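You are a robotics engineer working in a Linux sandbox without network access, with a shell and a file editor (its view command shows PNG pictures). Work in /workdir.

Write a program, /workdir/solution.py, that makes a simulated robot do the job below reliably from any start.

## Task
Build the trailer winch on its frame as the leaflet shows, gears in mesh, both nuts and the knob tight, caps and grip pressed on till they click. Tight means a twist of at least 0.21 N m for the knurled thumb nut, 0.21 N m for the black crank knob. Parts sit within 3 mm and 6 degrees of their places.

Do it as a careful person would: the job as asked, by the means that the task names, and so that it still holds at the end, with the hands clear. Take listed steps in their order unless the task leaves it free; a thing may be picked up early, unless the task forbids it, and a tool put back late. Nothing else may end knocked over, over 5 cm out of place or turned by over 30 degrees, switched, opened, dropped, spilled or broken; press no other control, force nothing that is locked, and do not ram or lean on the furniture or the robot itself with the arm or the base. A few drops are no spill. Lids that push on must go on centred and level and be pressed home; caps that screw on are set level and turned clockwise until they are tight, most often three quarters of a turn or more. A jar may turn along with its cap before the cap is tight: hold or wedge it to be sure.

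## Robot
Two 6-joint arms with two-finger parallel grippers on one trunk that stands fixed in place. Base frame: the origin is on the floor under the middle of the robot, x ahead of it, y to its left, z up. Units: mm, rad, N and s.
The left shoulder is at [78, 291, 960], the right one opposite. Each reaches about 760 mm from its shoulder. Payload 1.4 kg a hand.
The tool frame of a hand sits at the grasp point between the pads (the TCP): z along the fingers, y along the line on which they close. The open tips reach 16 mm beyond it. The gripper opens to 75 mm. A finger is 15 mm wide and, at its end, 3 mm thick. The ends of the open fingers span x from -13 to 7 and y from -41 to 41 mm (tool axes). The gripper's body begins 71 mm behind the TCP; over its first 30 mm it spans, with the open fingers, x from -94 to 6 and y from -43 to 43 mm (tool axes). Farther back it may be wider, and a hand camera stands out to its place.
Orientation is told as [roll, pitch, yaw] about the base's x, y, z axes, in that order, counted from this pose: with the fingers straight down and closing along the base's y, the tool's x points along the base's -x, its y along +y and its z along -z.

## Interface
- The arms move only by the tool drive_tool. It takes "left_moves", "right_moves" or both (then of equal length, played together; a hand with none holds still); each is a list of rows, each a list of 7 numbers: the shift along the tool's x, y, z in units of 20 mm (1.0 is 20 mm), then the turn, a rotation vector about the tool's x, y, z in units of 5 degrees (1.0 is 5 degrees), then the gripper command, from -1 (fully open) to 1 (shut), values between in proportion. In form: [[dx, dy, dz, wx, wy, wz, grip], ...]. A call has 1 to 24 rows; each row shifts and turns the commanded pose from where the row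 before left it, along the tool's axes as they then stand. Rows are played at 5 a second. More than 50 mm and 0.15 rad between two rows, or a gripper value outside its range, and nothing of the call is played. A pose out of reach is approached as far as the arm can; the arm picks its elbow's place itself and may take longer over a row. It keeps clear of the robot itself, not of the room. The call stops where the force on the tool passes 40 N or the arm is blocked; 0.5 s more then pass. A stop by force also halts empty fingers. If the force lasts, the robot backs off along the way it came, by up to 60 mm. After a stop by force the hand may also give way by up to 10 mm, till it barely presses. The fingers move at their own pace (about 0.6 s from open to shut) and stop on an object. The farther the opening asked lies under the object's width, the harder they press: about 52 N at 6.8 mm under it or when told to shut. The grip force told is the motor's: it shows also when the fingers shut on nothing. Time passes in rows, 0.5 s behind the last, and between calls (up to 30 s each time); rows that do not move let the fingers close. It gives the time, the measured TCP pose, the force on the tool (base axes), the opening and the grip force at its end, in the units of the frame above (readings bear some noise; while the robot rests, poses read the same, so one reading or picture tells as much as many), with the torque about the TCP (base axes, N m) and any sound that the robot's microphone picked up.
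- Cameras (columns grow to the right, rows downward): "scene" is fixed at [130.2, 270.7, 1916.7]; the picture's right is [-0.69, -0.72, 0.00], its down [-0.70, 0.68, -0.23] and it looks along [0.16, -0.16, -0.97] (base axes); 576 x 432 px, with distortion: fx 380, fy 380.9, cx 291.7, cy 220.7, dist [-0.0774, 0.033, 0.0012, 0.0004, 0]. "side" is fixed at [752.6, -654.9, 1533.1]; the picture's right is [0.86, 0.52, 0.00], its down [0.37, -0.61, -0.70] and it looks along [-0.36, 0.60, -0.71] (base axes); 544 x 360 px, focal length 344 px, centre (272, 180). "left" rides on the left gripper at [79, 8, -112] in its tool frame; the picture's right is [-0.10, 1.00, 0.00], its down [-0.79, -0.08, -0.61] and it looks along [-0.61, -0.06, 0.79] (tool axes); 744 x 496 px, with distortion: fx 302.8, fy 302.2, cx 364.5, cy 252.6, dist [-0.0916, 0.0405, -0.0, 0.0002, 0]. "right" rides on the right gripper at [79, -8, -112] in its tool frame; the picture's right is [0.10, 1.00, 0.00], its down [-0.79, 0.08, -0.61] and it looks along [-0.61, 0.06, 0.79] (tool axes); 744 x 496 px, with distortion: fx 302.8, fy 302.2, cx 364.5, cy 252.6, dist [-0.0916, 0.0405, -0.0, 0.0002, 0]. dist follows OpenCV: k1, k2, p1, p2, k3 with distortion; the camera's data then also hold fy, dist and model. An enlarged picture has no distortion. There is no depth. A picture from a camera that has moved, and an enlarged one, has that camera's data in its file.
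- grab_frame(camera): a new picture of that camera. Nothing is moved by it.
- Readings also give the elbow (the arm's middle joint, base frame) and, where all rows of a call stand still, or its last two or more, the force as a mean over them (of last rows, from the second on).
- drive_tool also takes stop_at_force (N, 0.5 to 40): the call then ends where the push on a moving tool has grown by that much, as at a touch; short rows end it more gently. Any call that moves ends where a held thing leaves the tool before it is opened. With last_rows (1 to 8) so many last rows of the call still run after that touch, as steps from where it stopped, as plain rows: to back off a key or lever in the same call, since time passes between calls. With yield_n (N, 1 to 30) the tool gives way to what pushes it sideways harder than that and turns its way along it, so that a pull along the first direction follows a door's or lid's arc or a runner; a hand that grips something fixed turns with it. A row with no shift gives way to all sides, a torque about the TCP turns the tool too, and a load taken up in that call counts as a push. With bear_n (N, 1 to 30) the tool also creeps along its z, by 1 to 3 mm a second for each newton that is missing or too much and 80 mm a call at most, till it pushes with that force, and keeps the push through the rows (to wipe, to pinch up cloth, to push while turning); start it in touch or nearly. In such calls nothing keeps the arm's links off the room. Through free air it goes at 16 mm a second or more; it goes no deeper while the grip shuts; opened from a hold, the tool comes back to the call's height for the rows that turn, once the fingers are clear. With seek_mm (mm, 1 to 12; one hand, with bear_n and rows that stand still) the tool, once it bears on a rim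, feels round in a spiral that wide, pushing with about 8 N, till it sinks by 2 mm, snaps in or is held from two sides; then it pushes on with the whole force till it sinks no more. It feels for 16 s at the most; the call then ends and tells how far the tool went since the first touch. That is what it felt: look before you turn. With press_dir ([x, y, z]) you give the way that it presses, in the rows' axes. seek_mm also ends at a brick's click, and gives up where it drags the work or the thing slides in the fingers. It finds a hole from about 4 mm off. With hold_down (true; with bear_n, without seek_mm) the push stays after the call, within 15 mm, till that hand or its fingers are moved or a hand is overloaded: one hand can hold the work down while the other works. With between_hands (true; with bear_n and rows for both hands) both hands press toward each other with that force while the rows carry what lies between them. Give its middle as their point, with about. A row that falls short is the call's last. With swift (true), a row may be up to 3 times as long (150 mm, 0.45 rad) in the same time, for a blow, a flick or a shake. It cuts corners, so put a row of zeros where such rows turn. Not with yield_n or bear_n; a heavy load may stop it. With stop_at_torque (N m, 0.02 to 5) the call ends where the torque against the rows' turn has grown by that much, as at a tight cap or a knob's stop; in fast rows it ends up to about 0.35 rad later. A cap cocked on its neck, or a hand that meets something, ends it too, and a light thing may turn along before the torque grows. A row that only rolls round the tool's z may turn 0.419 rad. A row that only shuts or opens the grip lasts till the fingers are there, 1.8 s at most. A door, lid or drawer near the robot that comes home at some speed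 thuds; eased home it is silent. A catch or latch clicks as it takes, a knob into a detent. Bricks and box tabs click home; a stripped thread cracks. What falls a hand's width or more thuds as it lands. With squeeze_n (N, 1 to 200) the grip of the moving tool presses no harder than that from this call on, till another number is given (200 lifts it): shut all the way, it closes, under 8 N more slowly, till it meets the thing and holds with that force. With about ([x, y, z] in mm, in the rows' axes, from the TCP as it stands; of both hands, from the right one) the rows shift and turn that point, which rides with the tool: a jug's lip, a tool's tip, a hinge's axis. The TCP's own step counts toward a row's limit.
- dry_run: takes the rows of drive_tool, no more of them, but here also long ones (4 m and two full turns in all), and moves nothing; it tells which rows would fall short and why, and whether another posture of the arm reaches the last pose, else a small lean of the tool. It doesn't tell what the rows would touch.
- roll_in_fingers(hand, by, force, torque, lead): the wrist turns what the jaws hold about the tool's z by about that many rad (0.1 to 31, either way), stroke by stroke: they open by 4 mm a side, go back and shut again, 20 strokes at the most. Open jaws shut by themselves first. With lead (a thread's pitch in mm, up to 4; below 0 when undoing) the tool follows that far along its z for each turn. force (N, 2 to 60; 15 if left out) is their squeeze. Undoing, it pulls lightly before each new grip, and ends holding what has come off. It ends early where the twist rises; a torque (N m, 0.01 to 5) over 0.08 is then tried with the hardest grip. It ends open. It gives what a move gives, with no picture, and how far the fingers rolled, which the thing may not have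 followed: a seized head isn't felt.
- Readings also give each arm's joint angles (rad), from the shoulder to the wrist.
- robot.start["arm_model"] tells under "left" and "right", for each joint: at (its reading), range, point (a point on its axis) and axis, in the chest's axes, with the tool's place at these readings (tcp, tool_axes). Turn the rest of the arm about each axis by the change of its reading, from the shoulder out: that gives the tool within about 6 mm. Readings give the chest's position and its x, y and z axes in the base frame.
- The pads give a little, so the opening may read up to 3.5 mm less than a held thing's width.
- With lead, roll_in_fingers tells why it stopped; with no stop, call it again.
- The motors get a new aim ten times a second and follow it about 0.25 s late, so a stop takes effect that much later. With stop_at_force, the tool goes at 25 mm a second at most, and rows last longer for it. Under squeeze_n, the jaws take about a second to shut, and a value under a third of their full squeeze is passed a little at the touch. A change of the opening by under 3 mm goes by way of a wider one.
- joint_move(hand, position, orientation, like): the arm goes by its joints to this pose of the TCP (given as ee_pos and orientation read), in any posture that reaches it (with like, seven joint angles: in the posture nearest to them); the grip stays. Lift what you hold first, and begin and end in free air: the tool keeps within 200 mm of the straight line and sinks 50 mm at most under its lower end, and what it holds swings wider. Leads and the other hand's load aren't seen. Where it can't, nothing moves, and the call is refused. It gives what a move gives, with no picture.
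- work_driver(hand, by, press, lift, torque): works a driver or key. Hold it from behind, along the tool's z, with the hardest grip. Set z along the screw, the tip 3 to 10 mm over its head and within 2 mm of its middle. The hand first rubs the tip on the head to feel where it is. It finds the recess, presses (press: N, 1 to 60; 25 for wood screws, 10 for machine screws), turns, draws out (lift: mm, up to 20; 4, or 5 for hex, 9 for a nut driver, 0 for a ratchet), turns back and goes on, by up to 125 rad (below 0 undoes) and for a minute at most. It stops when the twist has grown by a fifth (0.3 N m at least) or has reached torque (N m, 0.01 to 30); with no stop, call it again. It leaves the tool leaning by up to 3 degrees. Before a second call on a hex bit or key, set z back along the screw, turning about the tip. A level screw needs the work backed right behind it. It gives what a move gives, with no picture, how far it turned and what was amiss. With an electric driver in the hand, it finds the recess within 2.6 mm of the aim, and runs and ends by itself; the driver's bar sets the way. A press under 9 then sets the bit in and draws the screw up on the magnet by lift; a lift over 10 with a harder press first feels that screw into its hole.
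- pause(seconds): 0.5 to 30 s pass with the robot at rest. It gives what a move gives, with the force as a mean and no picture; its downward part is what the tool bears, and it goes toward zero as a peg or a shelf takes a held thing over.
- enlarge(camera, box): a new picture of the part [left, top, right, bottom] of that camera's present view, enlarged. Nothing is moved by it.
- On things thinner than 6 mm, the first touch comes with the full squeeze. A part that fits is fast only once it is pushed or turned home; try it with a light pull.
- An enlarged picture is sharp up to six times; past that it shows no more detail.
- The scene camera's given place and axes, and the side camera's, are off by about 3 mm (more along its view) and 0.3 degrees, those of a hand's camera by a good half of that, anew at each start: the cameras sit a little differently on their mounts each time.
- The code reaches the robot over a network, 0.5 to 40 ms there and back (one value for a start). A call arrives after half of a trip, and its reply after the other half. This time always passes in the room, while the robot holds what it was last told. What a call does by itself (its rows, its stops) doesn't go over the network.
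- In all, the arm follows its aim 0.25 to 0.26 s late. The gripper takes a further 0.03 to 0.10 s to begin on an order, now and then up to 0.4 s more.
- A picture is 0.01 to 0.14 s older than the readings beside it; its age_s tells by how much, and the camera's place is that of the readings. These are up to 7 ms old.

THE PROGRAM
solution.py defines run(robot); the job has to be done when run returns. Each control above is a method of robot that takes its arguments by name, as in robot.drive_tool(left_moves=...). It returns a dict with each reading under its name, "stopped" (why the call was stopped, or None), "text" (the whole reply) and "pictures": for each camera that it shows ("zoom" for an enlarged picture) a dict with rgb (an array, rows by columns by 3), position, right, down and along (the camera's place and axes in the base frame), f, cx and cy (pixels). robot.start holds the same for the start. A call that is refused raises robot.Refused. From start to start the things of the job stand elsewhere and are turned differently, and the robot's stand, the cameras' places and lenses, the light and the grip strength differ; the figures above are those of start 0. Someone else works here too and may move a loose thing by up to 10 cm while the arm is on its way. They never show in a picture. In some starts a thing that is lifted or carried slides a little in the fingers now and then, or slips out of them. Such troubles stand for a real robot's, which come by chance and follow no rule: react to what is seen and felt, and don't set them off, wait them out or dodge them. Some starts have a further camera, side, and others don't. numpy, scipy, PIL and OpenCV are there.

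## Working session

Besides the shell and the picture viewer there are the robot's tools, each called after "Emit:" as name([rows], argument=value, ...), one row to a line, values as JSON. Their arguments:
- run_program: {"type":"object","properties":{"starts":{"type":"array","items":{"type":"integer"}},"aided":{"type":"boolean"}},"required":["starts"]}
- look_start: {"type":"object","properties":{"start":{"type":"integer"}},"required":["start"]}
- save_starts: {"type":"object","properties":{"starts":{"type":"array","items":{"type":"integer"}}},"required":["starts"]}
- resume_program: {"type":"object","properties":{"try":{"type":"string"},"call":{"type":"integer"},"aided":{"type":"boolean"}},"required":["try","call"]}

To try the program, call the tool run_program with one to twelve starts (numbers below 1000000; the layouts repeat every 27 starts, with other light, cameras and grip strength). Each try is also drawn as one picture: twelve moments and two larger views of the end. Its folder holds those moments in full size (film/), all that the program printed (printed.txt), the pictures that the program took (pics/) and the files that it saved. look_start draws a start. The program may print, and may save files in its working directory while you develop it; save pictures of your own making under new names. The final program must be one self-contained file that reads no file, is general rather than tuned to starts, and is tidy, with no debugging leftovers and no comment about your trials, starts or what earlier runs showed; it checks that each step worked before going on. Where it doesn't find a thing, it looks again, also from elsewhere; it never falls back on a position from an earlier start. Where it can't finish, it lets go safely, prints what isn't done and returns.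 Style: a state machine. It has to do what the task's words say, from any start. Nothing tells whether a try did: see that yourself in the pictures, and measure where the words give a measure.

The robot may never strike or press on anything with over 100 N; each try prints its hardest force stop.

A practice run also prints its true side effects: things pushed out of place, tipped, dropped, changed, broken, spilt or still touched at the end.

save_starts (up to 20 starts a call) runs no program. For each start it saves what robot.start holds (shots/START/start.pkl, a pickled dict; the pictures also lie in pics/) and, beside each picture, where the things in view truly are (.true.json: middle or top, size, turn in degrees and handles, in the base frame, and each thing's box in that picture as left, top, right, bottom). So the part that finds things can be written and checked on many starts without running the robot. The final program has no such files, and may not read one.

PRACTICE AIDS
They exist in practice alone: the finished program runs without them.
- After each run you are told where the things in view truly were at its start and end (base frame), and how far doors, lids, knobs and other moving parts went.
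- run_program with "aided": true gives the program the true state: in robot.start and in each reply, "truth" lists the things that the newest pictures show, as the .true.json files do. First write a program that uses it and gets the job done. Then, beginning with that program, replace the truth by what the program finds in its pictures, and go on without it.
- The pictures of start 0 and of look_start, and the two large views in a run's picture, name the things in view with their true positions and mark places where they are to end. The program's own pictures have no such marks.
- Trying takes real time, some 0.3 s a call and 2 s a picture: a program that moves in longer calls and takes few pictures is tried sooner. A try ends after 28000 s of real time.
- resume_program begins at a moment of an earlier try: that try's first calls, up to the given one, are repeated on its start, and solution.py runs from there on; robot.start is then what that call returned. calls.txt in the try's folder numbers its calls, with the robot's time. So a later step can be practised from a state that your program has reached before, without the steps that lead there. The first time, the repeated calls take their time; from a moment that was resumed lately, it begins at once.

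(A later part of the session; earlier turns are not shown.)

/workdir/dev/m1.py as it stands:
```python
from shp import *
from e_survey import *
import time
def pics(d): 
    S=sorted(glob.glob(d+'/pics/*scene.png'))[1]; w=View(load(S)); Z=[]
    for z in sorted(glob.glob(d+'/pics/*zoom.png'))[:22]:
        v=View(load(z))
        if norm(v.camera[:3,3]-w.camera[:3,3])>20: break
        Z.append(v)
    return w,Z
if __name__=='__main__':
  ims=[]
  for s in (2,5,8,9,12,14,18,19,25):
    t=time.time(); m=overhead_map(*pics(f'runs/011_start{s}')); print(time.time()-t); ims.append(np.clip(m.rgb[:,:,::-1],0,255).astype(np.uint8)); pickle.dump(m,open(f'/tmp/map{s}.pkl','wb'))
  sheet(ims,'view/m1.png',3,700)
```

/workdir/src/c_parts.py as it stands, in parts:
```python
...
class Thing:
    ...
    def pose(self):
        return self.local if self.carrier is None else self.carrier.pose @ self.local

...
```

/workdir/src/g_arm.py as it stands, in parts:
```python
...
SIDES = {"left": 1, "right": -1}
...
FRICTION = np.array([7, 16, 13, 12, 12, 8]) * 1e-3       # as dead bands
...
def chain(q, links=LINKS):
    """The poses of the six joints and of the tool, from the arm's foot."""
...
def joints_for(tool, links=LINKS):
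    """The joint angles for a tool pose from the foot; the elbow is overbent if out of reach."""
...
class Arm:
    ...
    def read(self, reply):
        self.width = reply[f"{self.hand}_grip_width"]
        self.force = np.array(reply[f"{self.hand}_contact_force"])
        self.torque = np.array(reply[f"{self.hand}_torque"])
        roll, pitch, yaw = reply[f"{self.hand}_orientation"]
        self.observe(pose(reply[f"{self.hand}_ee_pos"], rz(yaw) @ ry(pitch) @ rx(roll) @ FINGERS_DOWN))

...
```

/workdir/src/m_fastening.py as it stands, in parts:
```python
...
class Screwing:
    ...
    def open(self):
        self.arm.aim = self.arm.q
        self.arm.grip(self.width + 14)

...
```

```bash
cd /workdir; cat src/h_scene.py src/k_steps.py
```

```text
from g_arm import *

# ------------------------------------------------------------------- scene

FOOT_HEIGHTS = {"frame": FRAME_HEIGHT, "plate": 14.0, "washer": 19.0, "shaft": 4.0}
PAIRS = ("washer", "nut", "tube")
FINEST = 4.5    # pixels to a mm; finer pictures show more than the shapes know of
ENOUGH = 0.2    # the support from which a thing counts as seen


def standing_doubt(kind, shift):
    """The doubt about a thing that stands upright within about that shift of its place."""
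    turn = shift / np.ptp(SHAPES[kind].bounds[:, 0]) if kind in PERIODS else 1e-3
    return spread(shift, shift, 0.15, 0.001, 0.001, turn)


def corners_of(thing):
    return apply(thing.pose, list(itertools.product(*thing.shape.bounds.T)))


def sight_floor(view, points):
    """A pivot on the line of sight to these points, and the errors that one picture leaves there."""
    centre = points.mean(0)
    sight = centre - view.camera[:3, 3]
    across = unit(np.cross(view.camera[:3, 1], sight))
    pivot = pose(centre, np.c_[across, np.cross(unit(sight), across), unit(sight)])
    size = np.sqrt(np.mean(norm(points - centre) ** 2))
    error = np.hypot(0.12, 0.25 * norm(sight) / view.focal[0])
    return pivot, spread(1, 1, 0.7 * norm(sight) / size, 1.5 / size, 1.5 / size, 1 / size) * error ** 2


class Scene:
    """What is known of the bench and the arms, and the looking that keeps it true."""

    def __init__(self, robot):
        self.robot = robot
        self.tracker = Tracker()
        self.arms = [Arm(robot, hand, self.tracker) for hand in SIDES]
        self.arms[1].partner, self.arms[0].partner = self.arms
        self.things = []
        self.leaflet = self.corners = None

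    def all(self, *kinds):
        return [thing for thing in self.things if thing.kind in kinds]

    def one(self, kind):
        return self.all(kind)[0]

    def add(self, thing, doubt):
        self.things.append(thing)
        self.tracker.enter(thing, doubt)

    def obstacles(self, *left_out):
        fixed = [self.leaflet, Thing("trunk", np.eye(4))]
        return [thing for thing in self.things + fixed if thing and thing not in left_out]

    def screens(self):
        """All that may hide something from a camera."""
        return self.things + [piece for arm in self.arms for piece in arm.gripper()]

    # -- the camera overhead

    def overhead(self):
        whole = View(self.robot.grab_frame(camera="scene")["pictures"]["scene"])
        ground = np.mgrid[200:841:20, -560:801:20, 740:801:60].reshape(3, -1).T
        at = whole.pixels(ground)
        at, size = at[whole.inside(at, 0)], whole.size // 4
        low, tiles = np.floor(at.min(0)), []
        for cell in np.unique((at - low) // (size - 4), axis=0):
            corner = np.clip(low + cell * (size - 4) - 2, 0, whole.size - size)
            tiles.append(self.enlarge("scene", np.r_[corner, corner + size]))
        return overhead_map(whole, tiles)

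    def enlarge(self, camera, box):
        reply = self.robot.enlarge(camera=camera, box=[int(edge) for edge in box])
        return View(reply["pictures"]["zoom"])

    def survey(self):
        """Finds all that is not built in or held; tells which kinds are missing."""
        view = self.overhead()
        free, self.corners, self.leaflet = find_bench(view)
        loose = [t for t in self.all(*MARKS) if t.carrier is None and t.kind not in ("frame", "block")]
        missing = []
        for thing in self.all(*MARKS, "shaft"):
            if thing not in loose:
                cover(view, free, thing)
        for kind in MARKS:
            known = [thing for thing in loose if thing.kind == kind]
            wanted = 1 + (kind in PAIRS) - len(self.all(kind)) + len(known)
            found = find(view, kind, free, BENCH_Z + FOOT_HEIGHTS.get(kind, 0), wanted) if wanted else []
            for thing in found:
                cover(view, free, thing)
            self.renew(known, found)
            missing += [kind] * (wanted - len(found))
        if not self.all("stand") and not {"washer", "plate", "block"} & set(missing):
            self.add_holders()
        return missing

    def renew(self, known, found):
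        """Puts the things found in the place of those known, the nearest for each."""
        for new in found:
            thing = min(known, key=lambda old: norm(old.at - new.at), default=new)
            if thing is new:
                self.things.append(thing)
            else:
                known.remove(thing)
            thing.local = new.local
            self.tracker.enter(thing, standing_doubt(thing.kind, 1.5))
        for thing in known:
            self.things.remove(thing)

    def add_holders(self):
        """Adds what follows from the things found: the holders, and the shaft in its block."""
        a, b = (washer.at for washer in self.all("washer"))
        stand = upright(*(a + b)[:2] / 2, BENCH_Z, bearing(a - b))
        self.add(Thing("stand", stand), standing_doubt("stand", 1.5))
        rack = raised(self.one("plate").pose, -FOOT_HEIGHTS["plate"])
        self.add(Thing("rack", rack), standing_doubt("rack", 2.0))
        shaft = Thing("shaft", pose(UP * FOOT_HEIGHTS["shaft"]), self.one("block"))
        self.add(shaft, spread(0.4, 0.4, 0.3, 0.01, 0.01, 0.01))

    # -- the cameras on the hands

    def picture(self, arm, points=None):
        """A hand's picture, enlarged round these points; and its camera's pose on the eye."""
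        view, lens = None, arm.lens
        arm.rest()
        arm.partner.rest()
        if points is not None:
            at = lens.lens(apply(inv(arm.eye.pose @ arm.mount), points)).clip(0, lens.size)
            half = lens.size * np.clip(((np.ptp(at, axis=0) + 16) / lens.size).max(), 1 / 6, 1) / 2
            middle = np.clip((at.min(0) + at.max(0)) / 2, half, lens.size - half)
            if half[0] < 0.35 * lens.size[0]:
                view = self.enlarge(arm.hand, np.r_[middle - half, middle + half])
        view = view or View(self.robot.grab_frame(camera=arm.hand)["pictures"][arm.hand])
        arm.observe(view.camera @ inv(arm.mount))
        view.eye, view.mount = arm.eye, arm.mount
        if points is not None:
            view.shrink(FINEST * norm(np.mean(points, 0) - self.aimed(view).camera[:3, 3]) / view.focal[0])
        view.screens = [t for t in self.screens() if t.kind != "palm" or norm(t.at - arm.at) > 1]
        return self.aimed(view)

    @staticmethod
    def aimed(view):
        view.camera = view.eye.pose @ view.mount
        return view

    def match(self, view, things, extra=None):
        """Fits the things, as one body, to the picture. Gives the support and what to accept."""
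        points, ways, _ = self.aimed(view).edges_of(things, view.screens)
        if len(points) < 12:
            return 0.0, None
        pivot, floor = sight_floor(view, points)
        slopes = np.mean([self.tracker.slopes(thing, view.eye, pivot) for thing in things], 0)
        doubt = self.tracker.expect(slopes) + floor * len(things)
        if extra is not None:
            carry = adjoint(inv(pivot) @ things[0].pose)
            doubt = doubt + carry @ extra @ carry.T
        fit = align(view, points, ways, pivot, doubt, search(view, points, ways, pivot, doubt))
        oddness = fit.step @ np.linalg.solve(doubt, fit.step)
        note("   fit", [t.kind for t in things][:2], len(points), "sup %.2f odd %.1f" % (fit.support, oddness),
             fit.step * (1, 1, 1, 57.3, 57.3, 57.3), "wide" if extra is not None else "")
        return fit.support - 0.002 * oddness, (slopes, fit.step, doubt, fit.spread)

    def sight(self, view, thing, extra=None):
        """Updates on the thing if it shows; `extra` is how far it may have moved unnoticed."""
        support, finding = self.match(view, [thing])
        if extra is not None:
            wider, other = self.match(view, [thing], extra)
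            if wider > max(ENOUGH, 1.12 * support + 0.02):
                self.tracker.loosen(thing, extra)
                self.tracker.accept(*other)
                self.tracker.loosen(thing, extra / 16)
                support, finding = self.match(view, [thing])
        if support > ENOUGH:
            self.tracker.accept(*finding)
        return support

    def find_turn(self, view, thing):
        """Turns the thing's model about its axis until it fits the picture best."""
        period, start = PERIODS[thing.kind], thing.pose
        count = int(period / (12 * DEG)) + 1
        self.tracker.loosen(thing, spread(0, 0, 0, 0, 0, period / count / 3))
        tries = []
        for yaw in np.arange(count) * period / count:
            self.tracker.hand_over(thing, thing.carrier, start @ pose(axes=rz(wrap(yaw, period))))
            tries.append((self.match(view, [thing])[0], thing.pose))
        self.tracker.hand_over(thing, thing.carrier, max(tries, key=lambda t: t[0])[1])

    def look_at(self, arm, thing, extra=None, any_turn=False):
        view = self.picture(arm, corners_of(thing))
        if any_turn:
            self.find_turn(view, thing)
        support = self.sight(view, thing, extra)
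        show(self.aimed(view), [thing])  # DEV
        return support > ENOUGH

    def look_around(self, arm, together=False):
        """Takes the arm's bearings from all that stands in its wide view."""
        view = self.picture(arm)
        standing = [t for t in self.things if t.carrier is None and t.kind not in ("rack", "shaft")]
        if together:
            support, finding = self.match(view, standing)
            if support > 0.5 * ENOUGH:
                self.tracker.accept(*finding)
        owner = self.aimed(view).edges_of(standing, view.screens)[2]
        counts = np.bincount(owner, minlength=len(standing))
        supports = {standing[i]: self.sight(view, standing[i]) for i in np.argsort(-counts) if counts[i] > 30}
        show(self.aimed(view), standing)  # DEV
        return supports

    def look_at_fingers(self, arm):
        """Learns how the camera sits on its hand."""
        fingers = arm.gripper()[:2]
        edges = [(apply(f.pose, f.shape.rims[:, 0]), f.shape.rims[:, 1] @ f.pose[:3, :3].T) for f in fingers]
        points, ways = (np.vstack(part) for part in zip(*edges))
        view = self.picture(arm, points)
        pivot, floor = sight_floor(view, points)
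        slopes = self.tracker.slopes(arm, arm.eye, pivot)
        doubt = self.tracker.expect(slopes) + floor
        fit = align(view, points, ways, pivot, doubt, search(view, points, ways, pivot, doubt))
        note("fingers", arm.hand, fit.support, fit.step)
        if fit.support > ENOUGH:
            self.tracker.accept(slopes, fit.step, doubt, fit.spread)
from j_plans import *


# ------------------------------------------------------------- the leaflet

@dataclass(frozen=True)
class Step:
    kind: str
    guide: str          # the thing whose pin or hole it goes on
    at: tuple           # that pin's place on the guide
    seat: float         # the height of the part's foot on the guide when it is home
    mouth: float        # and where it first meets the pin
    fix: str = ""       # how it is made fast
    drop_cost: float = 0.02

    @property
    def depth(self):
        return self.mouth - self.seat


STEPS = (
    Step("washer", "frame", AXLE, 0, 83.5),
    Step("drum", "frame", AXLE, 1.5, 83.5, drop_cost=0.2),
    Step("cheek", "frame", AXLE, 53.5, 83.5),
    Step("washer", "frame", AXLE, 65.5, 83.5),
    Step("shaft", "frame", BEARING, -15.4, 0, drop_cost=1),
    Step("ring", "shaft", (0, 0), 26, 130, drop_cost=0.05),
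    Step("pawl", "frame", PAWL_POST, 12, 29.6, drop_cost=0.2),
    Step("yellow cap", "frame", PAWL_POST, 22, 29.6, "press", 1),
    Step("tube", "frame", LEFT_STUD, 0, 84.7),
    Step("tube", "frame", RIGHT_STUD, 0, 84.7),
    Step("plate", "frame", (0, 0), 70, 84.7, drop_cost=0.5),
    Step("bush", "shaft", (0, 0), 85.7, 130, drop_cost=0.1),
    Step("nut", "frame", LEFT_STUD, 74, 84.7, "screw", 0.3),
    Step("nut", "frame", RIGHT_STUD, 74, 84.7, "screw", 0.3),
    Step("blue cap", "frame", AXLE, 74, 83.5, "press", 0.3),
    Step("crank", "shaft", (0, 0), 110, 130, drop_cost=0.5),
    Step("knob", "shaft", (0, 0), 120, 130, "screw", 0.3),
    Step("grip", "crank", CRANK_PIN, 10, 50, "press", 1),
)
PAWL_YAW = 2.5 * DEG


def seat_of(scene, step, yaw=0.0):
    return scene.one(step.guide).pose @ upright(*step.at, step.seat, yaw)


def meshing_yaw(scene):
    """A turn of the shaft on the frame at which its teeth fall between the drum's."""
    drum = yaw_of(inv(scene.one("frame").pose) @ scene.one("drum").pose)
    return wrap(-4 * drum, 36 * DEG)


def seat_yaws(scene, step):
    """The turns on its guide in which the part may sit, and what speaks against each."""
    if step.kind == "shaft":
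        yaws = meshing_yaw(scene) + np.arange(0, 360, 36) * DEG
        return yaws, 3 * np.abs(wrap(yaws, 60 * DEG))
    if step.kind == "crank":
        shaft = yaw_of(inv(scene.one("frame").pose) @ scene.one("shaft").pose)
        return [wrap(shaft, 60 * DEG) - shaft], 0.0
    fixed = {"pawl": [PAWL_YAW], "plate": [0.0], "ring": np.arange(0, 360, 60) * DEG}
    return fixed.get(step.kind, np.arange(0, 360, 15) * DEG), 0.0


def plan_step(scene, step, thing):
    yaws, costs = seat_yaws(scene, step)
    return plan_move(scene, thing, [seat_of(scene, step, yaw) for yaw in yaws], step.depth,
                     step.drop_cost, 2.5 if step.fix else 1.0, costs)
```

```bash
cd /workdir; cat src/m_fastening.py src/n_main.py
```

```text
from l_skills import *

# --------------------------------------------------------------- fastening

PITCH = 1.25
TIGHT = 0.5    # N m as read, which includes the joints' friction
STROKE_STEP = 8 * DEG
STROKE_TIPS = (0, 0, 5)
DROOP = spread(0.5, 0.5, 0.5, 0.02, 0.06, 0.04)    # the play of the crank on its hexagon


def plan_press(scene, thing):
    """The arm and the tool pose that press on the thing's top with the least give in the wrist."""
    top = apply(thing.pose, UP * thing.shape.height)
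    things, options = neighbours(scene, top, thing), []
    for arm, heading, tilt in itertools.product(scene.arms, range(0, 360, 10), range(0, 36, 4)):
        tool = tool_at(top, heading * DEG, tilt * DEG)
        tool = shifted(tool, (top - apply(tool, (min(1 + tilt, 6), 0, 16))) * (1, 1, 0))
        cost = strain(arm, tool, raised(tool, 15))
        if cost < np.inf:
            levers = jacobian(arm.frames(arm.solve(tool)), top)[2, 3:]
            options.append((cost + crowding(room_for(raised(tool, -5), 0, things)) + norm(levers) / 20, arm, tool))
    if not options:
        raise Stopped("out of reach")
    return min(options, key=lambda option: option[0])[1:]


def press(scene, thing):
    """Presses on the thing with shut fingers; tells whether it clicked."""
    arm, tool = plan_press(scene, thing)
    on_top = inv(thing.pose) @ tool
    reach_over(scene, arm, tool, 22)
    scene.look_at(arm, thing)
    top = apply(thing.pose, UP * thing.shape.height)
    tool = shifted(tool, top - apply(tool @ inv(on_top), UP * thing.shape.height))
    arm.opening, arm.squeeze, tip = 0, SQUEEZE, apply(inv(tool), top)
    arm.slide(raised(tool, 7), 4)
    arm.settle(tool, tip, above=6, within=1.0)
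    arm.sink(arm.at[2] - tool[2, 3] + 1, 5)
    clicked = push_till_click(arm, raised(tool, -2), tip, (8, 14, 20, 26, 32))
    arm.slide(raised(arm.pose, 25))
    arm.grip(45)
    return clicked


def plan_stroke(scene, arm, step, thing, keep_off=None):
    """The longest clockwise run of tool poses, on the seated part, through which the arm can turn it."""
    hold, seat = HOLDS[thing.kind][0], seat_of(scene, step)
    things, best, merit = neighbours(scene, seat[:3, 3], thing), [], -np.inf
    ahead = bearing(seat[:3, 3] - arm.foot[:3, 3]) - yaw_of(seat)

    def fits(tool):
        ends = seat @ tool, raised(seat @ tool, step.depth)
        return (strain(arm, *ends) < 1.5 and room_for(ends[0], hold.width + 12, things) > 3.5
                and (keep_off is None or gap_between(swept(arm, map(arm.solve, ends)), keep_off) > ARMS_APART))

    for tilt in range(-5, 41, 5):
        tools = [tool_at(STROKE_TIPS, ahead - k * STROKE_STEP, tilt * DEG) for k in range(-11, 12)]
        for good, run in itertools.groupby(tools, fits):
            run = list(run)
            if good and len(run) - abs(tilt) / 4 > merit:
                best, merit = run, len(run) - abs(tilt) / 4
    return merit, best


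def plan_brace(scene, arm, keep_off):
    """A grasp of the crank's pin that leaves the other hand as much room as it can."""
    crank, hold = scene.one("crank"), Hold((*CRANK_PIN, 20), 10)
    things = neighbours(scene, apply(crank.pose, hold.tips), crank)

    def cost(grasp):
        tool = crank.pose @ grasp.tool
        cost = strain(arm, tool, raised(tool, 50))
        if cost == np.inf:
            return cost
        gap = gap_between(swept(arm, [arm.solve(tool)]), keep_off)
        return cost + crowding(room_for(tool, grasp.opening, things)) + 0.3 * grasp.tilt - min(gap, 30) / 8

    grasps = [Grasp(arm, hold, tilt, tool_at(hold.tips, heading, tilt))
              for heading in np.arange(90, 271, 15) * DEG for tilt in np.arange(30, 81, 10) * DEG]
    best = min(grasps, key=cost)
    return best if cost(best) < np.inf else None


class Screwing:
    """Runs a nut or the knob down its thread; for the knob, the other hand holds the crank."""

    def __init__(self, scene, step, thing):
        self.scene, self.step, self.thing = scene, step, thing
        self.width = HOLDS[thing.kind][0].width
        _, self.tools, self.arm, self.brace = max(map(self.plan, scene.arms), key=lambda plan: plan[0])
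        if len(self.tools) < 4:
            raise Stopped("no room to turn")
        note("  strokes", self.arm.hand, len(self.tools) * 8 - 8, "tilt", 180 - lean_of(self.tools[0]) / DEG,
             self.brace and self.brace.tilt / DEG)

    def plan(self, arm):
        scene = self.scene
        merit, tools = plan_stroke(scene, arm, self.step, self.thing)
        if self.step.guide != "shaft" or not tools:
            return merit, tools, arm, None
        brace = plan_brace(scene, arm.partner, swept(arm, map(arm.solve, seat_of(scene, self.step) @ tools)))
        if not brace:
            return -np.inf, [], arm, None
        bracing = swept(arm.partner, [arm.partner.solve(scene.one("crank").pose @ brace.tool)])
        return *plan_stroke(scene, arm, self.step, self.thing, bracing), arm, brace

    @property
    def height(self):
        return apply(inv(seat_of(self.scene, self.step)), self.thing.at)[2]

    def place(self, index, above=0.0):
        centre = seat_of(self.scene, self.step)[:3, 3] + UP * (max(self.height, 0) + above)
        return pose(centre, self.axes) @ self.tools[index]

    def path(self, above=0.0):
        return [self.arm.reach(self.place(index, above)) for index in range(len(self.tools))]

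    def get_ready(self):
        scene, arm = self.scene, self.arm
        self.axes = seat_of(scene, self.step)[:3, :3]
        if self.brace:
            crank = scene.one("crank")
            close_on(scene, crank, self.brace, DROOP)
            crank.local = upright(0, 0, self.step.seat - 10, yaw_of(crank.local) - wrap(yaw_of(crank.local), 60 * DEG))
            self.steady()
        arm.opening = self.width + 14
        arm.anchor()
        route = plan_route(scene, arm, self.path(30)[0])
        if not self.brace:
            make_way(scene, arm.partner, swept(arm, route + self.path()))
        arm.follow(route)
        self.look()
        arm.slide(self.place(0, 4))
        arm.settle(self.place(0), within=2)

    def steady(self):
        """Has the other hand hold the crank level and in its place."""
        if self.brace:
            holder, tool = self.brace.arm, self.scene.one("crank").pose @ self.brace.tool
            holder.play(holder.line(tool, 5))

    def look(self):
        scene, thing = self.scene, self.thing
        scene.tracker.loosen(thing, spread(0.5, 0.5, 0.7, 0.01, 0.01, 0.01))
        if not scene.look_at(self.arm, thing, spread(1.5, 1.5, 2, 0.03, 0.03, 0.05), thing.kind in PERIODS):
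            raise Lost(f"the {thing.kind} is not on its thread")
        note("  height %.2f" % self.height)

    def pinch(self, squeeze):
        self.arm.aim = self.arm.q
        self.arm.grip(0, squeeze)
        if abs(self.arm.width + 1 - self.width) > 4.5:
            raise Lost(f"the fingers missed the {self.thing.kind}")

    def open(self):
        self.arm.aim = self.arm.q
        self.arm.grip(self.width + 14)

    def twist(self):
        """The torque with which the part resists, in N m."""
        arm = self.arm
        return arm.torque[2] + np.cross(arm.at - self.thing.at, arm.force)[2] / 1000

    def stroke(self):
        """Turns the part through one stroke; tells whether it came up against its seat."""
        arm, path = self.arm, self.path()
        start = arm.at - self.place(0)[:3, 3]  # DEV
        self.pinch(22)
        try:
            arm.follow(path[1:], stop_at_torque=0.15)
            seated = self.twist() > 0.25
        except Stopped:
            seated = True
        note("  stroke", seated, "twist %.2f" % self.twist(), arm.force, arm.width, start, arm.at - self.place(-1)[:3, 3])
        self.open()
        if not seated:
            self.thing.correct(np.r_[-UP * PITCH * (len(path) - 1) * STROKE_STEP / (2 * np.pi), 0, 0, 0])
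        return seated

    def go_back(self, index, looking):
        arm, path = self.arm, self.path(0.5)
        arm.anchor()
        now = np.argmin(norm(np.array(path) - arm.q))
        arm.follow([path[k] for k in np.linspace(now, index, abs(now - index) + 1).astype(int)])
        if looking:
            self.look()
        arm.settle(self.place(index), within=2.8)

    def tighten(self):
        """Twists the part with a firm grip, a little at a time; tells whether it is tight."""
        arm, index = self.arm, max(len(self.tools) // 2 - 4, 0)
        self.steady()
        self.go_back(index, looking=True)
        seated = self.height < 5
        self.pinch(45)
        start, centre, lag, gone, firm = arm.pose, self.thing.at.copy(), 5 * DEG, 0.0, 0
        room = min(len(self.tools) - 1 - index, 9) * STROKE_STEP
        while gone + lag < room and lag < 12 * DEG and firm < 2:
            arm.play([arm.reach(turned(start, centre, rz(-gone - lag)))] * 2)
            gained = -rotvec(arm.pose @ inv(start))[2] - gone
            firm += self.twist() >= TIGHT
            gone, lag = gone + gained, lag + DEG * (gained < 1.5 * DEG and self.twist() < TIGHT)
            note("  twist %.2f gone %.1f lag %.1f" % (self.twist(), gone / DEG, lag / DEG), arm.torque, arm.force, arm.width,
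                 arm.partner.force, arm.partner.at)
        self.open()
        return firm == 2 and seated

    def run_down(self):
        """Tells whether the part is tight on its seat."""
        stroke, trials = (len(self.tools) - 1) * STROKE_STEP, 0
        for count in range(1, int(11 * 2 * np.pi / stroke)):
            if self.stroke():
                trials += 1
                if self.tighten():
                    return True
                if trials > 8:
                    break
            self.go_back(0, looking=count % 3 == 0)
        return False

    def leave(self):
        self.arm.slide(raised(self.arm.pose, 40))
        if self.brace:
            holder, crank = self.brace.arm, self.scene.one("crank")
            make_way(self.scene, self.arm, swept(holder, [holder.q, holder.reach(raised(holder.pose, 50))]))
            holder.shiver(holder.reach(crank.pose @ self.brace.tool), 6)
            holder.aim = holder.q
            holder.grip(self.brace.opening + 10)
            holder.slide(raised(holder.pose, 50))
            self.scene.tracker.loosen(crank, DROOP / 4)
            watch(self.scene, holder, crank, DROOP)
from m_fastening import *


# ----------------------------------------------------------- state machine

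# Where each hand looks about at first: swing, heading, tilt, height, and how far short of the frame.
LOOKOUTS = ((0, 0, 20, 980, 90), (0.3, 0.7, 15, 930, 60), (0.6, -0.7, 25, 930, 60))
PATIENCE = 6    # mishaps in one step


class Builder:
    """Each state is a method that does its work, checks it and gives the next state."""

    def __init__(self, robot):
        self.scene = Scene(robot)
        self.todo, self.done = list(STEPS), []
        self.thing = self.move = self.origin = self.fitting = None
        self.mishaps, self.calibrated = [], False

    def run(self, state):
        while state:
            checkpoint((self, state.__name__), state.__name__ + " " + (self.todo[0].kind if self.todo else ""))  # DEV
            try:
                state = state()
            except (Stopped, Lost, self.scene.robot.Refused) as mishap:
                note("MISHAP", repr(mishap))
                self.mishaps.append(mishap)
                state = self.recover if len(self.mishaps) <= PATIENCE else self.give_up

    @property
    def step(self):
        return self.todo[0]

    @property
    def arm(self):
        return self.move.grasp.arm

    def park(self, *arms):
        for arm in sorted(arms or self.scene.arms, key=lambda arm: -arm.at[2]):
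            if norm(arm.q - parked(arm)) > 0.1:
                travel(self.scene, arm, parked(arm))

    def survey(self):
        self.park()
        missing = self.scene.survey()
        note("missing", missing)
        if not self.scene.all("stand") or "frame" in missing or not self.spare_parts():
            raise Lost("not found: " + ", ".join(missing))
        return self.choose if self.calibrated else self.calibrate

    def calibrate(self):
        scene = self.scene
        for arm in scene.arms[::-1]:
            arm.opening = 40
            toward = (scene.one("frame").at - arm.foot[:3, 3])[:2]
            for index, (swing, heading, tilt, height, short) in enumerate(LOOKOUTS):
                way = bearing(toward) + swing * arm.side
                spot = polar(np.clip(norm(toward) - short, 300, 480), way, arm.foot[:2, 3])
                axes = tool_axes(way + heading * arm.side, tilt * DEG)
                travel(scene, arm, arm.reach(pose((*spot, height), axes)))
                if index == 0:
                    scene.look_at_fingers(arm)
                scene.look_around(arm, together=True)
        self.calibrated = True
        return self.choose

    def spare_parts(self):
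        return [thing for thing in self.scene.all(self.step.kind) if thing not in self.done]

    def choose(self):
        scene, seat = self.scene, seat_of(self.scene, self.step)[:3, 3]
        self.thing = min(self.spare_parts(), key=lambda thing: norm(thing.at - seat))
        if self.step.kind == "shaft":
            arm = min(scene.arms, key=lambda arm: norm(arm.foot[:3, 3] - self.thing.at))
            points = apply(self.thing.pose, [(*p, z) for p in circle(16)[::10] for z in (26, 37, 115)])
            path = vantage(scene, arm, points, scene.things, partner_balls(arm))
            if path:
                arm.follow(path)
            scene.look_at(arm, self.thing, any_turn=True)
        return self.fetch

    def fetch(self):
        self.move, self.fitting = plan_step(self.scene, self.step, self.thing), None
        if self.move.cost == np.inf:
            raise Lost(f"the {self.thing.kind} is out of reach")
        self.origin = self.thing.pose
        take(self.scene, self.thing, self.move.grasp)
        return self.fit if self.move.final else self.pass_on

    def pass_on(self):
        set_down(self.scene, self.arm, self.move.target)
        return self.fetch

    def put_back(self):
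        set_down(self.scene, self.arm, self.origin)
        return self.fetch

    def fit(self):
        self.fitting = fitting = Fitting(self.scene, self.arm, self.step, self.move.target)
        fitting.approach()
        for _ in range(3):
            fitting.line_up()
            if fitting.insert():
                fitting.release()
                return self.inspect
            self.arm.slide(fitting.tool(self.step.depth + 12))
        raise Stopped(f"the {self.thing.kind} does not go on")

    def inspect(self):
        if not self.fitting.check():
            self.scene.tracker.hand_over(self.thing, None)
            self.fitting = None
            raise Lost(f"the {self.thing.kind} is not in its place")
        if self.step.fix == "screw":
            return self.screw
        if self.step.fix == "press" and not self.fitting.clicked:
            return self.press
        if self.fitting.height < 2.5:
            return self.tick_off
        self.mishaps.append(Stopped(f"the {self.thing.kind} does not go home"))
        return self.fetch if len(self.mishaps) <= PATIENCE else self.give_up

    def press(self):
        if not press(self.scene, self.thing):
            raise Stopped(f"the {self.thing.kind} does not click")
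        return self.inspect

    def screw(self):
        screwing = Screwing(self.scene, self.step, self.thing)
        screwing.get_ready()
        tight = screwing.run_down()
        screwing.leave()
        if not tight:
            raise Stopped(f"the {self.thing.kind} does not get tight")
        return self.tick_off

    def tick_off(self):
        self.done.append(self.thing)
        self.todo.pop(0)
        self.fitting, self.mishaps = None, []
        return self.choose if self.todo else self.finish

    def recover(self):
        """Frees the hands, and goes on from where the part now is."""
        for arm in self.scene.arms:
            back_off(self.scene, arm)
        if not self.todo:
            return self.finish
        if self.move and self.arm.held:
            self.park(self.arm.partner)
            if len(self.mishaps) % 2 == 0 and self.origin[2, 3] < BENCH_Z + 2:
                return self.put_back
            return self.fit if self.move.final else self.pass_on
        return self.inspect if self.fitting else self.survey

    def give_up(self):
        print(f"Stopped: {self.mishaps[-1]}. Not done:", ", ".join(step.kind for step in self.todo) or "parking")
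        for arm in self.scene.arms:
            with contextlib.suppress(Stopped, Lost, self.scene.robot.Refused):
                back_off(self.scene, arm)
                if arm.held:
                    set_down(self.scene, arm, self.origin)
                self.park(arm)

    def finish(self):
        self.park()
        print("The winch is built.")


def run(robot):
    builder = Builder(robot)
    builder.run(builder.survey)
```

```bash
cd /workdir; cat dev/fake.py dev/drv.py dev/hook.py; grep -n "CK" /tmp/fake.txt | head -40
```

```text
"""Kinematic stand-in for the robot with vision stubbed: smoke test of the control flow."""
import sys; sys.path[:0]=['/workdir/src','/workdir/dev']
import hook,pickle,time,a_geometry,types,os
os.chdir('/tmp'); LOG=open('/tmp/fake.txt','w')
a_geometry.note=lambda *a:print('[%.0f]'%R.t,*a,file=LOG,flush=True); a_geometry.show=lambda *a:0; a_geometry.checkpoint=lambda o,l:a_geometry.note('CK',l)
from n_main import *
class Fake:
    class Refused(Exception): pass
    def __init__(s,n):
        s.start=pickle.load(open(f'/workdir/shots/{n}/start.pkl','rb')); s.r=dict(s.start); s.P={}; s.t=0; s.pics=0; s.k=0
        for h in SIDES: r,p,y=s.r[h+'_orientation']; s.P[h]=pose(s.r[h+'_ee_pos'],rz(y)@ry(p)@rx(r)@FINGERS_DOWN)
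    def out(s):
        for h,P in s.P.items(): s.r[h+'_ee_pos']=list(P[:3,3]); s.r[h+'_orientation']=list(Rotation.from_matrix(P[:3,:3]@FINGERS_DOWN).as_euler('xyz'))
        return dict(s.r,stopped=None,text='heard: snap'*(s.k%3==0))
    def joint_move(s,hand,position,orientation,like=None):
        r,p,y=orientation; s.P[hand]=pose(position,rz(y)@ry(p)@rx(r)@FINGERS_DOWN); return s.out()
    def dry_run(s,**k): return dict(text='')
    def pause(s,seconds): return s.out()
    def drive_tool(s,squeeze_n=0,**k):
        for h in SIDES:
            rows=k.get(h+'_moves')
            if not rows: continue
            assert len(rows)<=24; s.t+=0.5+0.2*len(rows); s.k+=1
            for r in rows:
                assert norm(r[:3])*20<=50 and norm(r[3:6])*5*DEG<=0.15 and abs(r[6])<=1
                s.P[h]=s.P[h]@nudge(np.array(r[:6])*np.repeat([20,5*DEG],3))
            w=(1-r[6])*37.5; a=B.scene.arms[h=='right']
            if w<1 and B.move and norm(B.thing.at-a.at)<(150 if B.thing.kind!='knob' else 60): w=B.move.grasp.hold.width-1
            if w<1: w=9.5
            s.r[h+'_grip_width']=w; s.r[h+'_torque']=[0,0,0.6*(s.k%7>3)]
        return s.out()
def survey(sc,*a):
    if not sc.things:
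        T,sc.corners=pickle.load(open(f'/workdir/dev/worlds/world{N}.pkl','rb')); sc.leaflet=T[0]
        for t in T[1:-1]: sc.add(t,standing_doubt(t.kind,1))
        sc.add_holders()
    return []
def picture(*a): R.pics+=1
Scene.survey=survey; Scene.picture=picture; Scene.sight=lambda *a,**k:0.5; Scene.aimed=lambda *a:0; Scene.find_turn=lambda *a:0
Scene.look_around=lambda *a,**k:picture() or {}; Scene.look_at_fingers=picture
import g_arm; g_arm.STIFFNESS*=1e3
for N in sys.argv[1:]:
    t=time.time(); R=Fake(N); B=Builder(R); B.run(B.survey); print(N,'left',[s.kind for s in B.todo],'sim',R.t,'pics',R.pics,'cpu',time.time()-t)
import sys; sys.path.insert(0,'/workdir/dev')
import hook,traceback
from n_main import *
SUB={}
SKIP=('ring','yellow cap','bush','nut','blue cap','cheek','washer','knob')
def run(robot):
    robot=hook.attach(robot)
    real=Builder.give_up
    def give_up(b):
        if b.todo and b.step.kind in SKIP and len(b.todo)>1 and not any(a.held for a in b.scene.arms):
            note('SKIPPED',b.step.kind); print('skipped',b.step.kind,b.mishaps[-1])
            if b.fitting: b.done.append(b.thing)
            b.todo.pop(0); b.fitting=None; b.mishaps=[]; return b.recover
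        return real(b)
    Builder.give_up=give_up
    try:
        st=hook.restore()
        if st is None:
            b=Builder(robot); name='survey'
            if hook.start_number() in SUB: b.todo=[STEPS[i] for i in SUB[hook.start_number()]]
        else: b,name=st
        b.run(getattr(b,name))
    except Exception: note(traceback.format_exc()); print(traceback.format_exc()[-300:])
    finally: robot.save()
"""Development harness: call log, notes with sim time, overlays."""
import sys,os,pickle,time,json,glob,importlib
sys.path[:0]=['/workdir/src','/workdir/dev']
import numpy as np,cv2
np.set_printoptions(precision=2,suppress=True,linewidth=200)
class Log:
    def __init__(s,robot): s.r=robot; s.log=[]; s.start=robot.start; s.Refused=robot.Refused; s.time=robot.start['time_s']; s.truth=robot.start.get('truth'); s.count=0
    def __getattr__(s,n):
        if n.startswith('__'): raise AttributeError(n)
        def f(**k):
            if s.time>CAP: raise TimeoutError('sim cap')
            r=getattr(s.r,n)(**k); s.count+=1; s.log.append((n,k,{a:b for a,b in r.items() if a!='pictures'})); s.time=r.get('time_s',s.time)
            if r.get('truth'): s.truth=r['truth']
            odd=[l for l in r['text'].split('\n') if n not in('enlarge','grab_frame') and l and not l.startswith(('left_','right_','time_s','chest','left joints allow','right joints allow'))]
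            odd=[l for l in odd if 'stops so far' not in l and 'every row is in reach' not in l]
            if odd: note('  REPLY',*odd)
            return r
        return f
    def save(s): pickle.dump(s.log,open('log.pkl','wb'))
R=None; F=None; CAP=3000
def note(*a):
    global F
    if F is None: F=open('notes.txt','w')
    print(f'[{R.count} {R.time:.0f}]' if R else '',*a,file=F,flush=True)
import a_geometry; a_geometry.note=note
def attach(robot):
    global R; R=Log(robot); return R
def show(view,things,tag=''):
    from util import draw
    os.makedirs('ov',exist_ok=True)
    if R and R.truth and len(things)<6:
        for t in things:
            G=[g for g in R.truth if NAMES.get(t.kind,'#') in g['name']]
            if G:
                o={'pawl':-13,'crank':56}.get(t.kind,0); c=a_geometry.apply(t.pose,(o,0,t.shape.height/2)); g=min(G,key=lambda g:np.linalg.norm(c-g['centre']))
                from c_parts import PERIODS
                note('     TRUTH',t.kind,'err',c-g['centre'],'yaw %.1f'%(np.degrees(a_geometry.wrap(a_geometry.yaw_of(t.pose)-np.radians(g['yaw']),PERIODS[t.kind])) if t.kind in PERIODS else 0),g['centre'],g['foot_top_z'],'lean %.1f'%np.degrees(a_geometry.lean_of(t.pose)))
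    with open('obs.pkl','ab') as f: pickle.dump((R.count,view.camera,[(t.kind,t.pose,type(t.carrier).__name__) for t in things],[(t.kind,t.pose) for t in getattr(view,'screens',()) if t not in things]),f)
    cv2.imwrite(f'ov/{R.count if R else 0:04d}_{things[0].kind.replace(" ","")}{tag}.jpg',draw(view,things,getattr(view,'screens',())),[1,90])
a_geometry.show=show
class P(pickle.Pickler):
    def persistent_id(s,o): return 'robot' if isinstance(o,Log) else None
class U(pickle.Unpickler):
    def persistent_load(s,i): return R
def last_reading():
    for n,k,r in reversed(R.log):
        if 'left_ee_pos' in r: return r
    return R.start
def checkpoint(obj,label=''):
    os.makedirs('ck',exist_ok=True); r=last_reading(); name=f'ck/{R.count:04d}'
    with open(name+'.pkl','wb') as f: P(f).dump(obj)
    json.dump([R.count,R.time,r['left_ee_pos']+r['right_ee_pos']],open(name+'.json','w')); note('CHECKPOINT',label); R.save()
def start_number(): return int(os.getcwd().split('start')[-1].split('_')[0])
def restore():
    if R.start['time_s']<1: return None
    best=[]
    for f in glob.glob(f'/workdir/runs/*_start{start_number()}/ck/*.json')+glob.glob(f'/workdir/runs/*_start{start_number()}_*/ck/*.json'):
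        c,t,p=json.load(open(f)); best.append((round(abs(t-R.start['time_s'])+np.abs(np.array(p)-(R.start['left_ee_pos']+R.start['right_ee_pos'])).sum(),1),f,c))
    d,f,R.count=min(best); note('RESTORED',f,d)
    return U(open(f[:-4]+'pkl','rb')).load()
def load(f): return U(open(f,'rb')).load()
a_geometry.checkpoint=checkpoint
NAMES={'washer':'washer','drum':'strap drum','cheek':'cheek','shaft':'pinion','ring':'ratchet','pawl':'red pawl','tube':'tube','plate':'side plate','bush':'bush','crank':'winch crank','nut':'thumb nut','knob':'knob','yellow cap':'yellow'}
1:[0] CK survey washer
5:[8] CK calibrate washer
12:[33] CK choose washer
13:[33] CK fetch washer
22:[43] CK fit washer
38:[61] CK inspect washer
39:[61]   CHECK washer[True, True] [ 0.  0.  0. -0. -0. -0.] [0.5 0.3 0.5] 41.0
40:[61] CK tick_off washer
41:[61] CK choose drum
42:[61] CK fetch drum
51:[71] CK fit drum
65:[86] CK inspect drum
66:[86]   CHECK drum[True, True] [ 0.  0.  0.  0. -0.  0.] [0.5 0.3 0.5] 63.0
67:[86] CK tick_off drum
68:[86] CK choose cheek
69:[86] CK fetch cheek
78:[96] CK fit cheek
92:[110] CK inspect cheek
93:[110]   CHECK cheek[True, True] [ 0.  0.  0. -0.  0.  0.] [0.5 0.3 0.5] 34.7
94:[110] CK tick_off cheek
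95:[110] CK choose washer
96:[110] CK fetch washer
105:[122] CK fit washer
119:[138] CK inspect washer
120:[138]   CHECK washer[True, True] [ 0.  0.  0.  0.  0. -0.] [0.5 0.3 0.5] 41.0
121:[138] CK tick_off washer
122:[138] CK choose shaft
125:[141] CK fetch shaft
134:[152] CK fit shaft
170:[180] CK recover shaft
172:[193] CK fit shaft
205:[218] CK recover shaft
207:[230] CK fit shaft
240:[254] CK recover shaft
242:[266] CK fit shaft
275:[290] CK recover shaft
277:[302] CK fit shaft
310:[326] CK recover shaft
312:[338] CK fit shaft
345:[363] CK recover shaft
```

```bash
cd /workdir; python3 - <<'E'
import re
s=open('dev/fake.py').read()
s=s.replace("""    def out(s):
        for h,P in s.P.items(): s.r""","""        s.Q={h:s.q(h) for h in SIDES}
    def q(s,h): return joints_for(inv(pose((60,300*SIDES[h],960)))@s.P[h])
    def out(s):
        for h,q in s.Q.items(): P=pose((60,300*SIDES[h],960))@chain(q)[-1]; s.r""")
s=s.replace("""np.repeat([20,5*DEG],3))
            w=""","""np.repeat([20,5*DEG],3)); q=s.q(h); s.Q[h]=np.clip(s.Q[h],q-0.72*FRICTION,q+0.72*FRICTION)
            w=""")
open('dev/fake.py','w').write(s)
E
cd dev; (python3 fake.py 2 2>&1 | tail -5) & (cat m3.py; python3 m3.py 2 5 8 9 12 14 18 19 25 2>&1 | cut -c1-250 | tail -30); wait
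```

```text
from m1 import *
import e_survey
ims=[]
for s in map(int,sys.argv[1:]):
    m=pickle.load(open(f'/tmp/map{s}.pkl','rb')); t0=time.time(); L=[]; e_survey.note=lambda *a:L.append(f'{a[1]} {a[2][:3]}')
    free,corners,leaf=find_bench(m); T=[leaf]
    for k in MARKS:
        for t in find(m,k,free,740+dict(frame=23,plate=14,washer=19).get(k,0),1+(k in('washer','nut','tube'))): T.append(t); cover(m,free,t)
    G=truth(s); E=np.array([min((t.at-g.at for t in T if t.kind==g.kind),key=norm,default=np.ones(3)*999)[:2] for g in G if g.kind!='shaft'])
    print(s,len(T),round(time.time()-t0),np.median(E,0),abs(E-np.median(E,0)).max(0),*L)
    T.append(Thing('rack',raised(T[2].pose,-14))); im=draw(m,T[1:]); cv2.line(im,*np.int32(m.pixels(apply(leaf.pose,[[-210,0,0],[210,0,0]]))),(255,0,0),3); cv2.line(im,*np.int32(m.pixels(apply(leaf.pose,[[-210,85,284],[210,85,284]]))),(255,0,0),3); ims.append(im)
    pickle.dump((T,corners),open(f'/tmp/world{s}.pkl','wb'))
sheet(ims[:4],'view/m3.png',2,950)
The winch is built.
2 left [] sim 697.6999999999986 pics 174 cpu 86.82394003868103
2 20 17 [-6.52  3.88] [1.31 1.27] frame [0.63 0.43 0.04] plate [0.66] drum [0.49] cheek [0.54] block [0.55 0.06 0.05] washer [0.64 0.63] knob [0.58 0.1 ] pawl [0.57] bush [0.66 0.38 0.37] nut [0.62 0.57 0.2 ] tube [0.49 0.49 0.14] crank [0.57 0.25] r
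5 20 17 [-13.04   2.31] [1.17 1.85] frame [0.58 0.32 0.04] plate [0.58] drum [0.29] cheek [0.55] block [0.52 0.15 0.1 ] washer [0.6 0.6] knob [0.55] pawl [0.68] bush [0.65] nut [0.58 0.37 0.22] tube [0.51 0.5 ] crank [0.58 0.18] ring [0.36 0.06] blue
8 20 19 [-2.48 -6.6 ] [1.65 2.06] frame [0.55 0.31 0.03] plate [0.6] drum [0.37] cheek [0.51] block [0.5  0.11 0.05] washer [0.64 0.62 0.22] knob [0.57 0.09] pawl [0.67] bush [0.63 0.25] nut [0.58 0.55] tube [0.51 0.5  0.05] crank [0.61] ring [0.34 0
9 20 18 [ 2.44 -1.39] [1.64 1.82] frame [0.58 0.33 0.03] plate [0.62] drum [0.38] cheek [0.56] block [0.54 0.11 0.09] washer [0.65 0.63 0.13] knob [0.53 0.11] pawl [0.62] bush [0.65 0.34 0.28] nut [0.55 0.53] tube [0.49 0.48 0.04] crank [0.64] ring [
12 20 18 [ 0.6  -2.25] [0.94 2.71] frame [0.57 0.3  0.03] plate [0.65] drum [0.37] cheek [0.5] block [0.55 0.17 0.04] washer [0.67 0.65] knob [0.48 0.08] pawl [0.67] bush [0.65 0.39 0.25] nut [0.59 0.54] tube [0.51 0.5  0.03] crank [0.65 0.26] ring [
14 20 15 [ 4.24 12.25] [3.54 1.93] frame [0.61 0.36 0.04] plate [0.61] drum [0.36] cheek [0.56] block [0.49 0.07 0.07] washer [0.64 0.62] knob [0.49 0.07] pawl [0.59] bush [0.62 0.38 0.33] nut [0.51 0.51] tube [0.48 0.46 0.03] crank [0.6] ring [0.34 
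18 20 18 [-2.    2.16] [1.88 2.09] frame [0.54 0.32 0.04] plate [0.62] drum [0.46] cheek [0.58] block [0.49 0.16 0.04] washer [0.65 0.62] knob [0.56 0.09] pawl [0.71] bush [0.64 0.38] nut [0.55 0.51] tube [0.5  0.44] crank [0.62 0.27] ring [0.36] blu
19 20 18 [-5.    4.38] [1.54 1.9 ] frame [0.49 0.27 0.04] plate [0.64] drum [0.45] cheek [0.5] block [0.39 0.21 0.1 ] washer [0.6  0.59 0.1 ] knob [0.6  0.09] pawl [0.54] bush [0.65 0.12] nut [0.58 0.56 0.17] tube [0.48 0.48 0.08] crank [0.57 0.24] r
25 20 19 [3.86 2.85] [1.57 2.01] frame [0.53 0.28 0.04] plate [0.67] drum [0.41] cheek [0.54] block [0.47 0.08 0.05] washer [0.65 0.63 0.15] knob [0.56 0.12] pawl [0.65] bush [0.65 0.24] nut [0.53 0.52 0.26] tube [0.5  0.47 0.05] crank [0.62] ring [0
```

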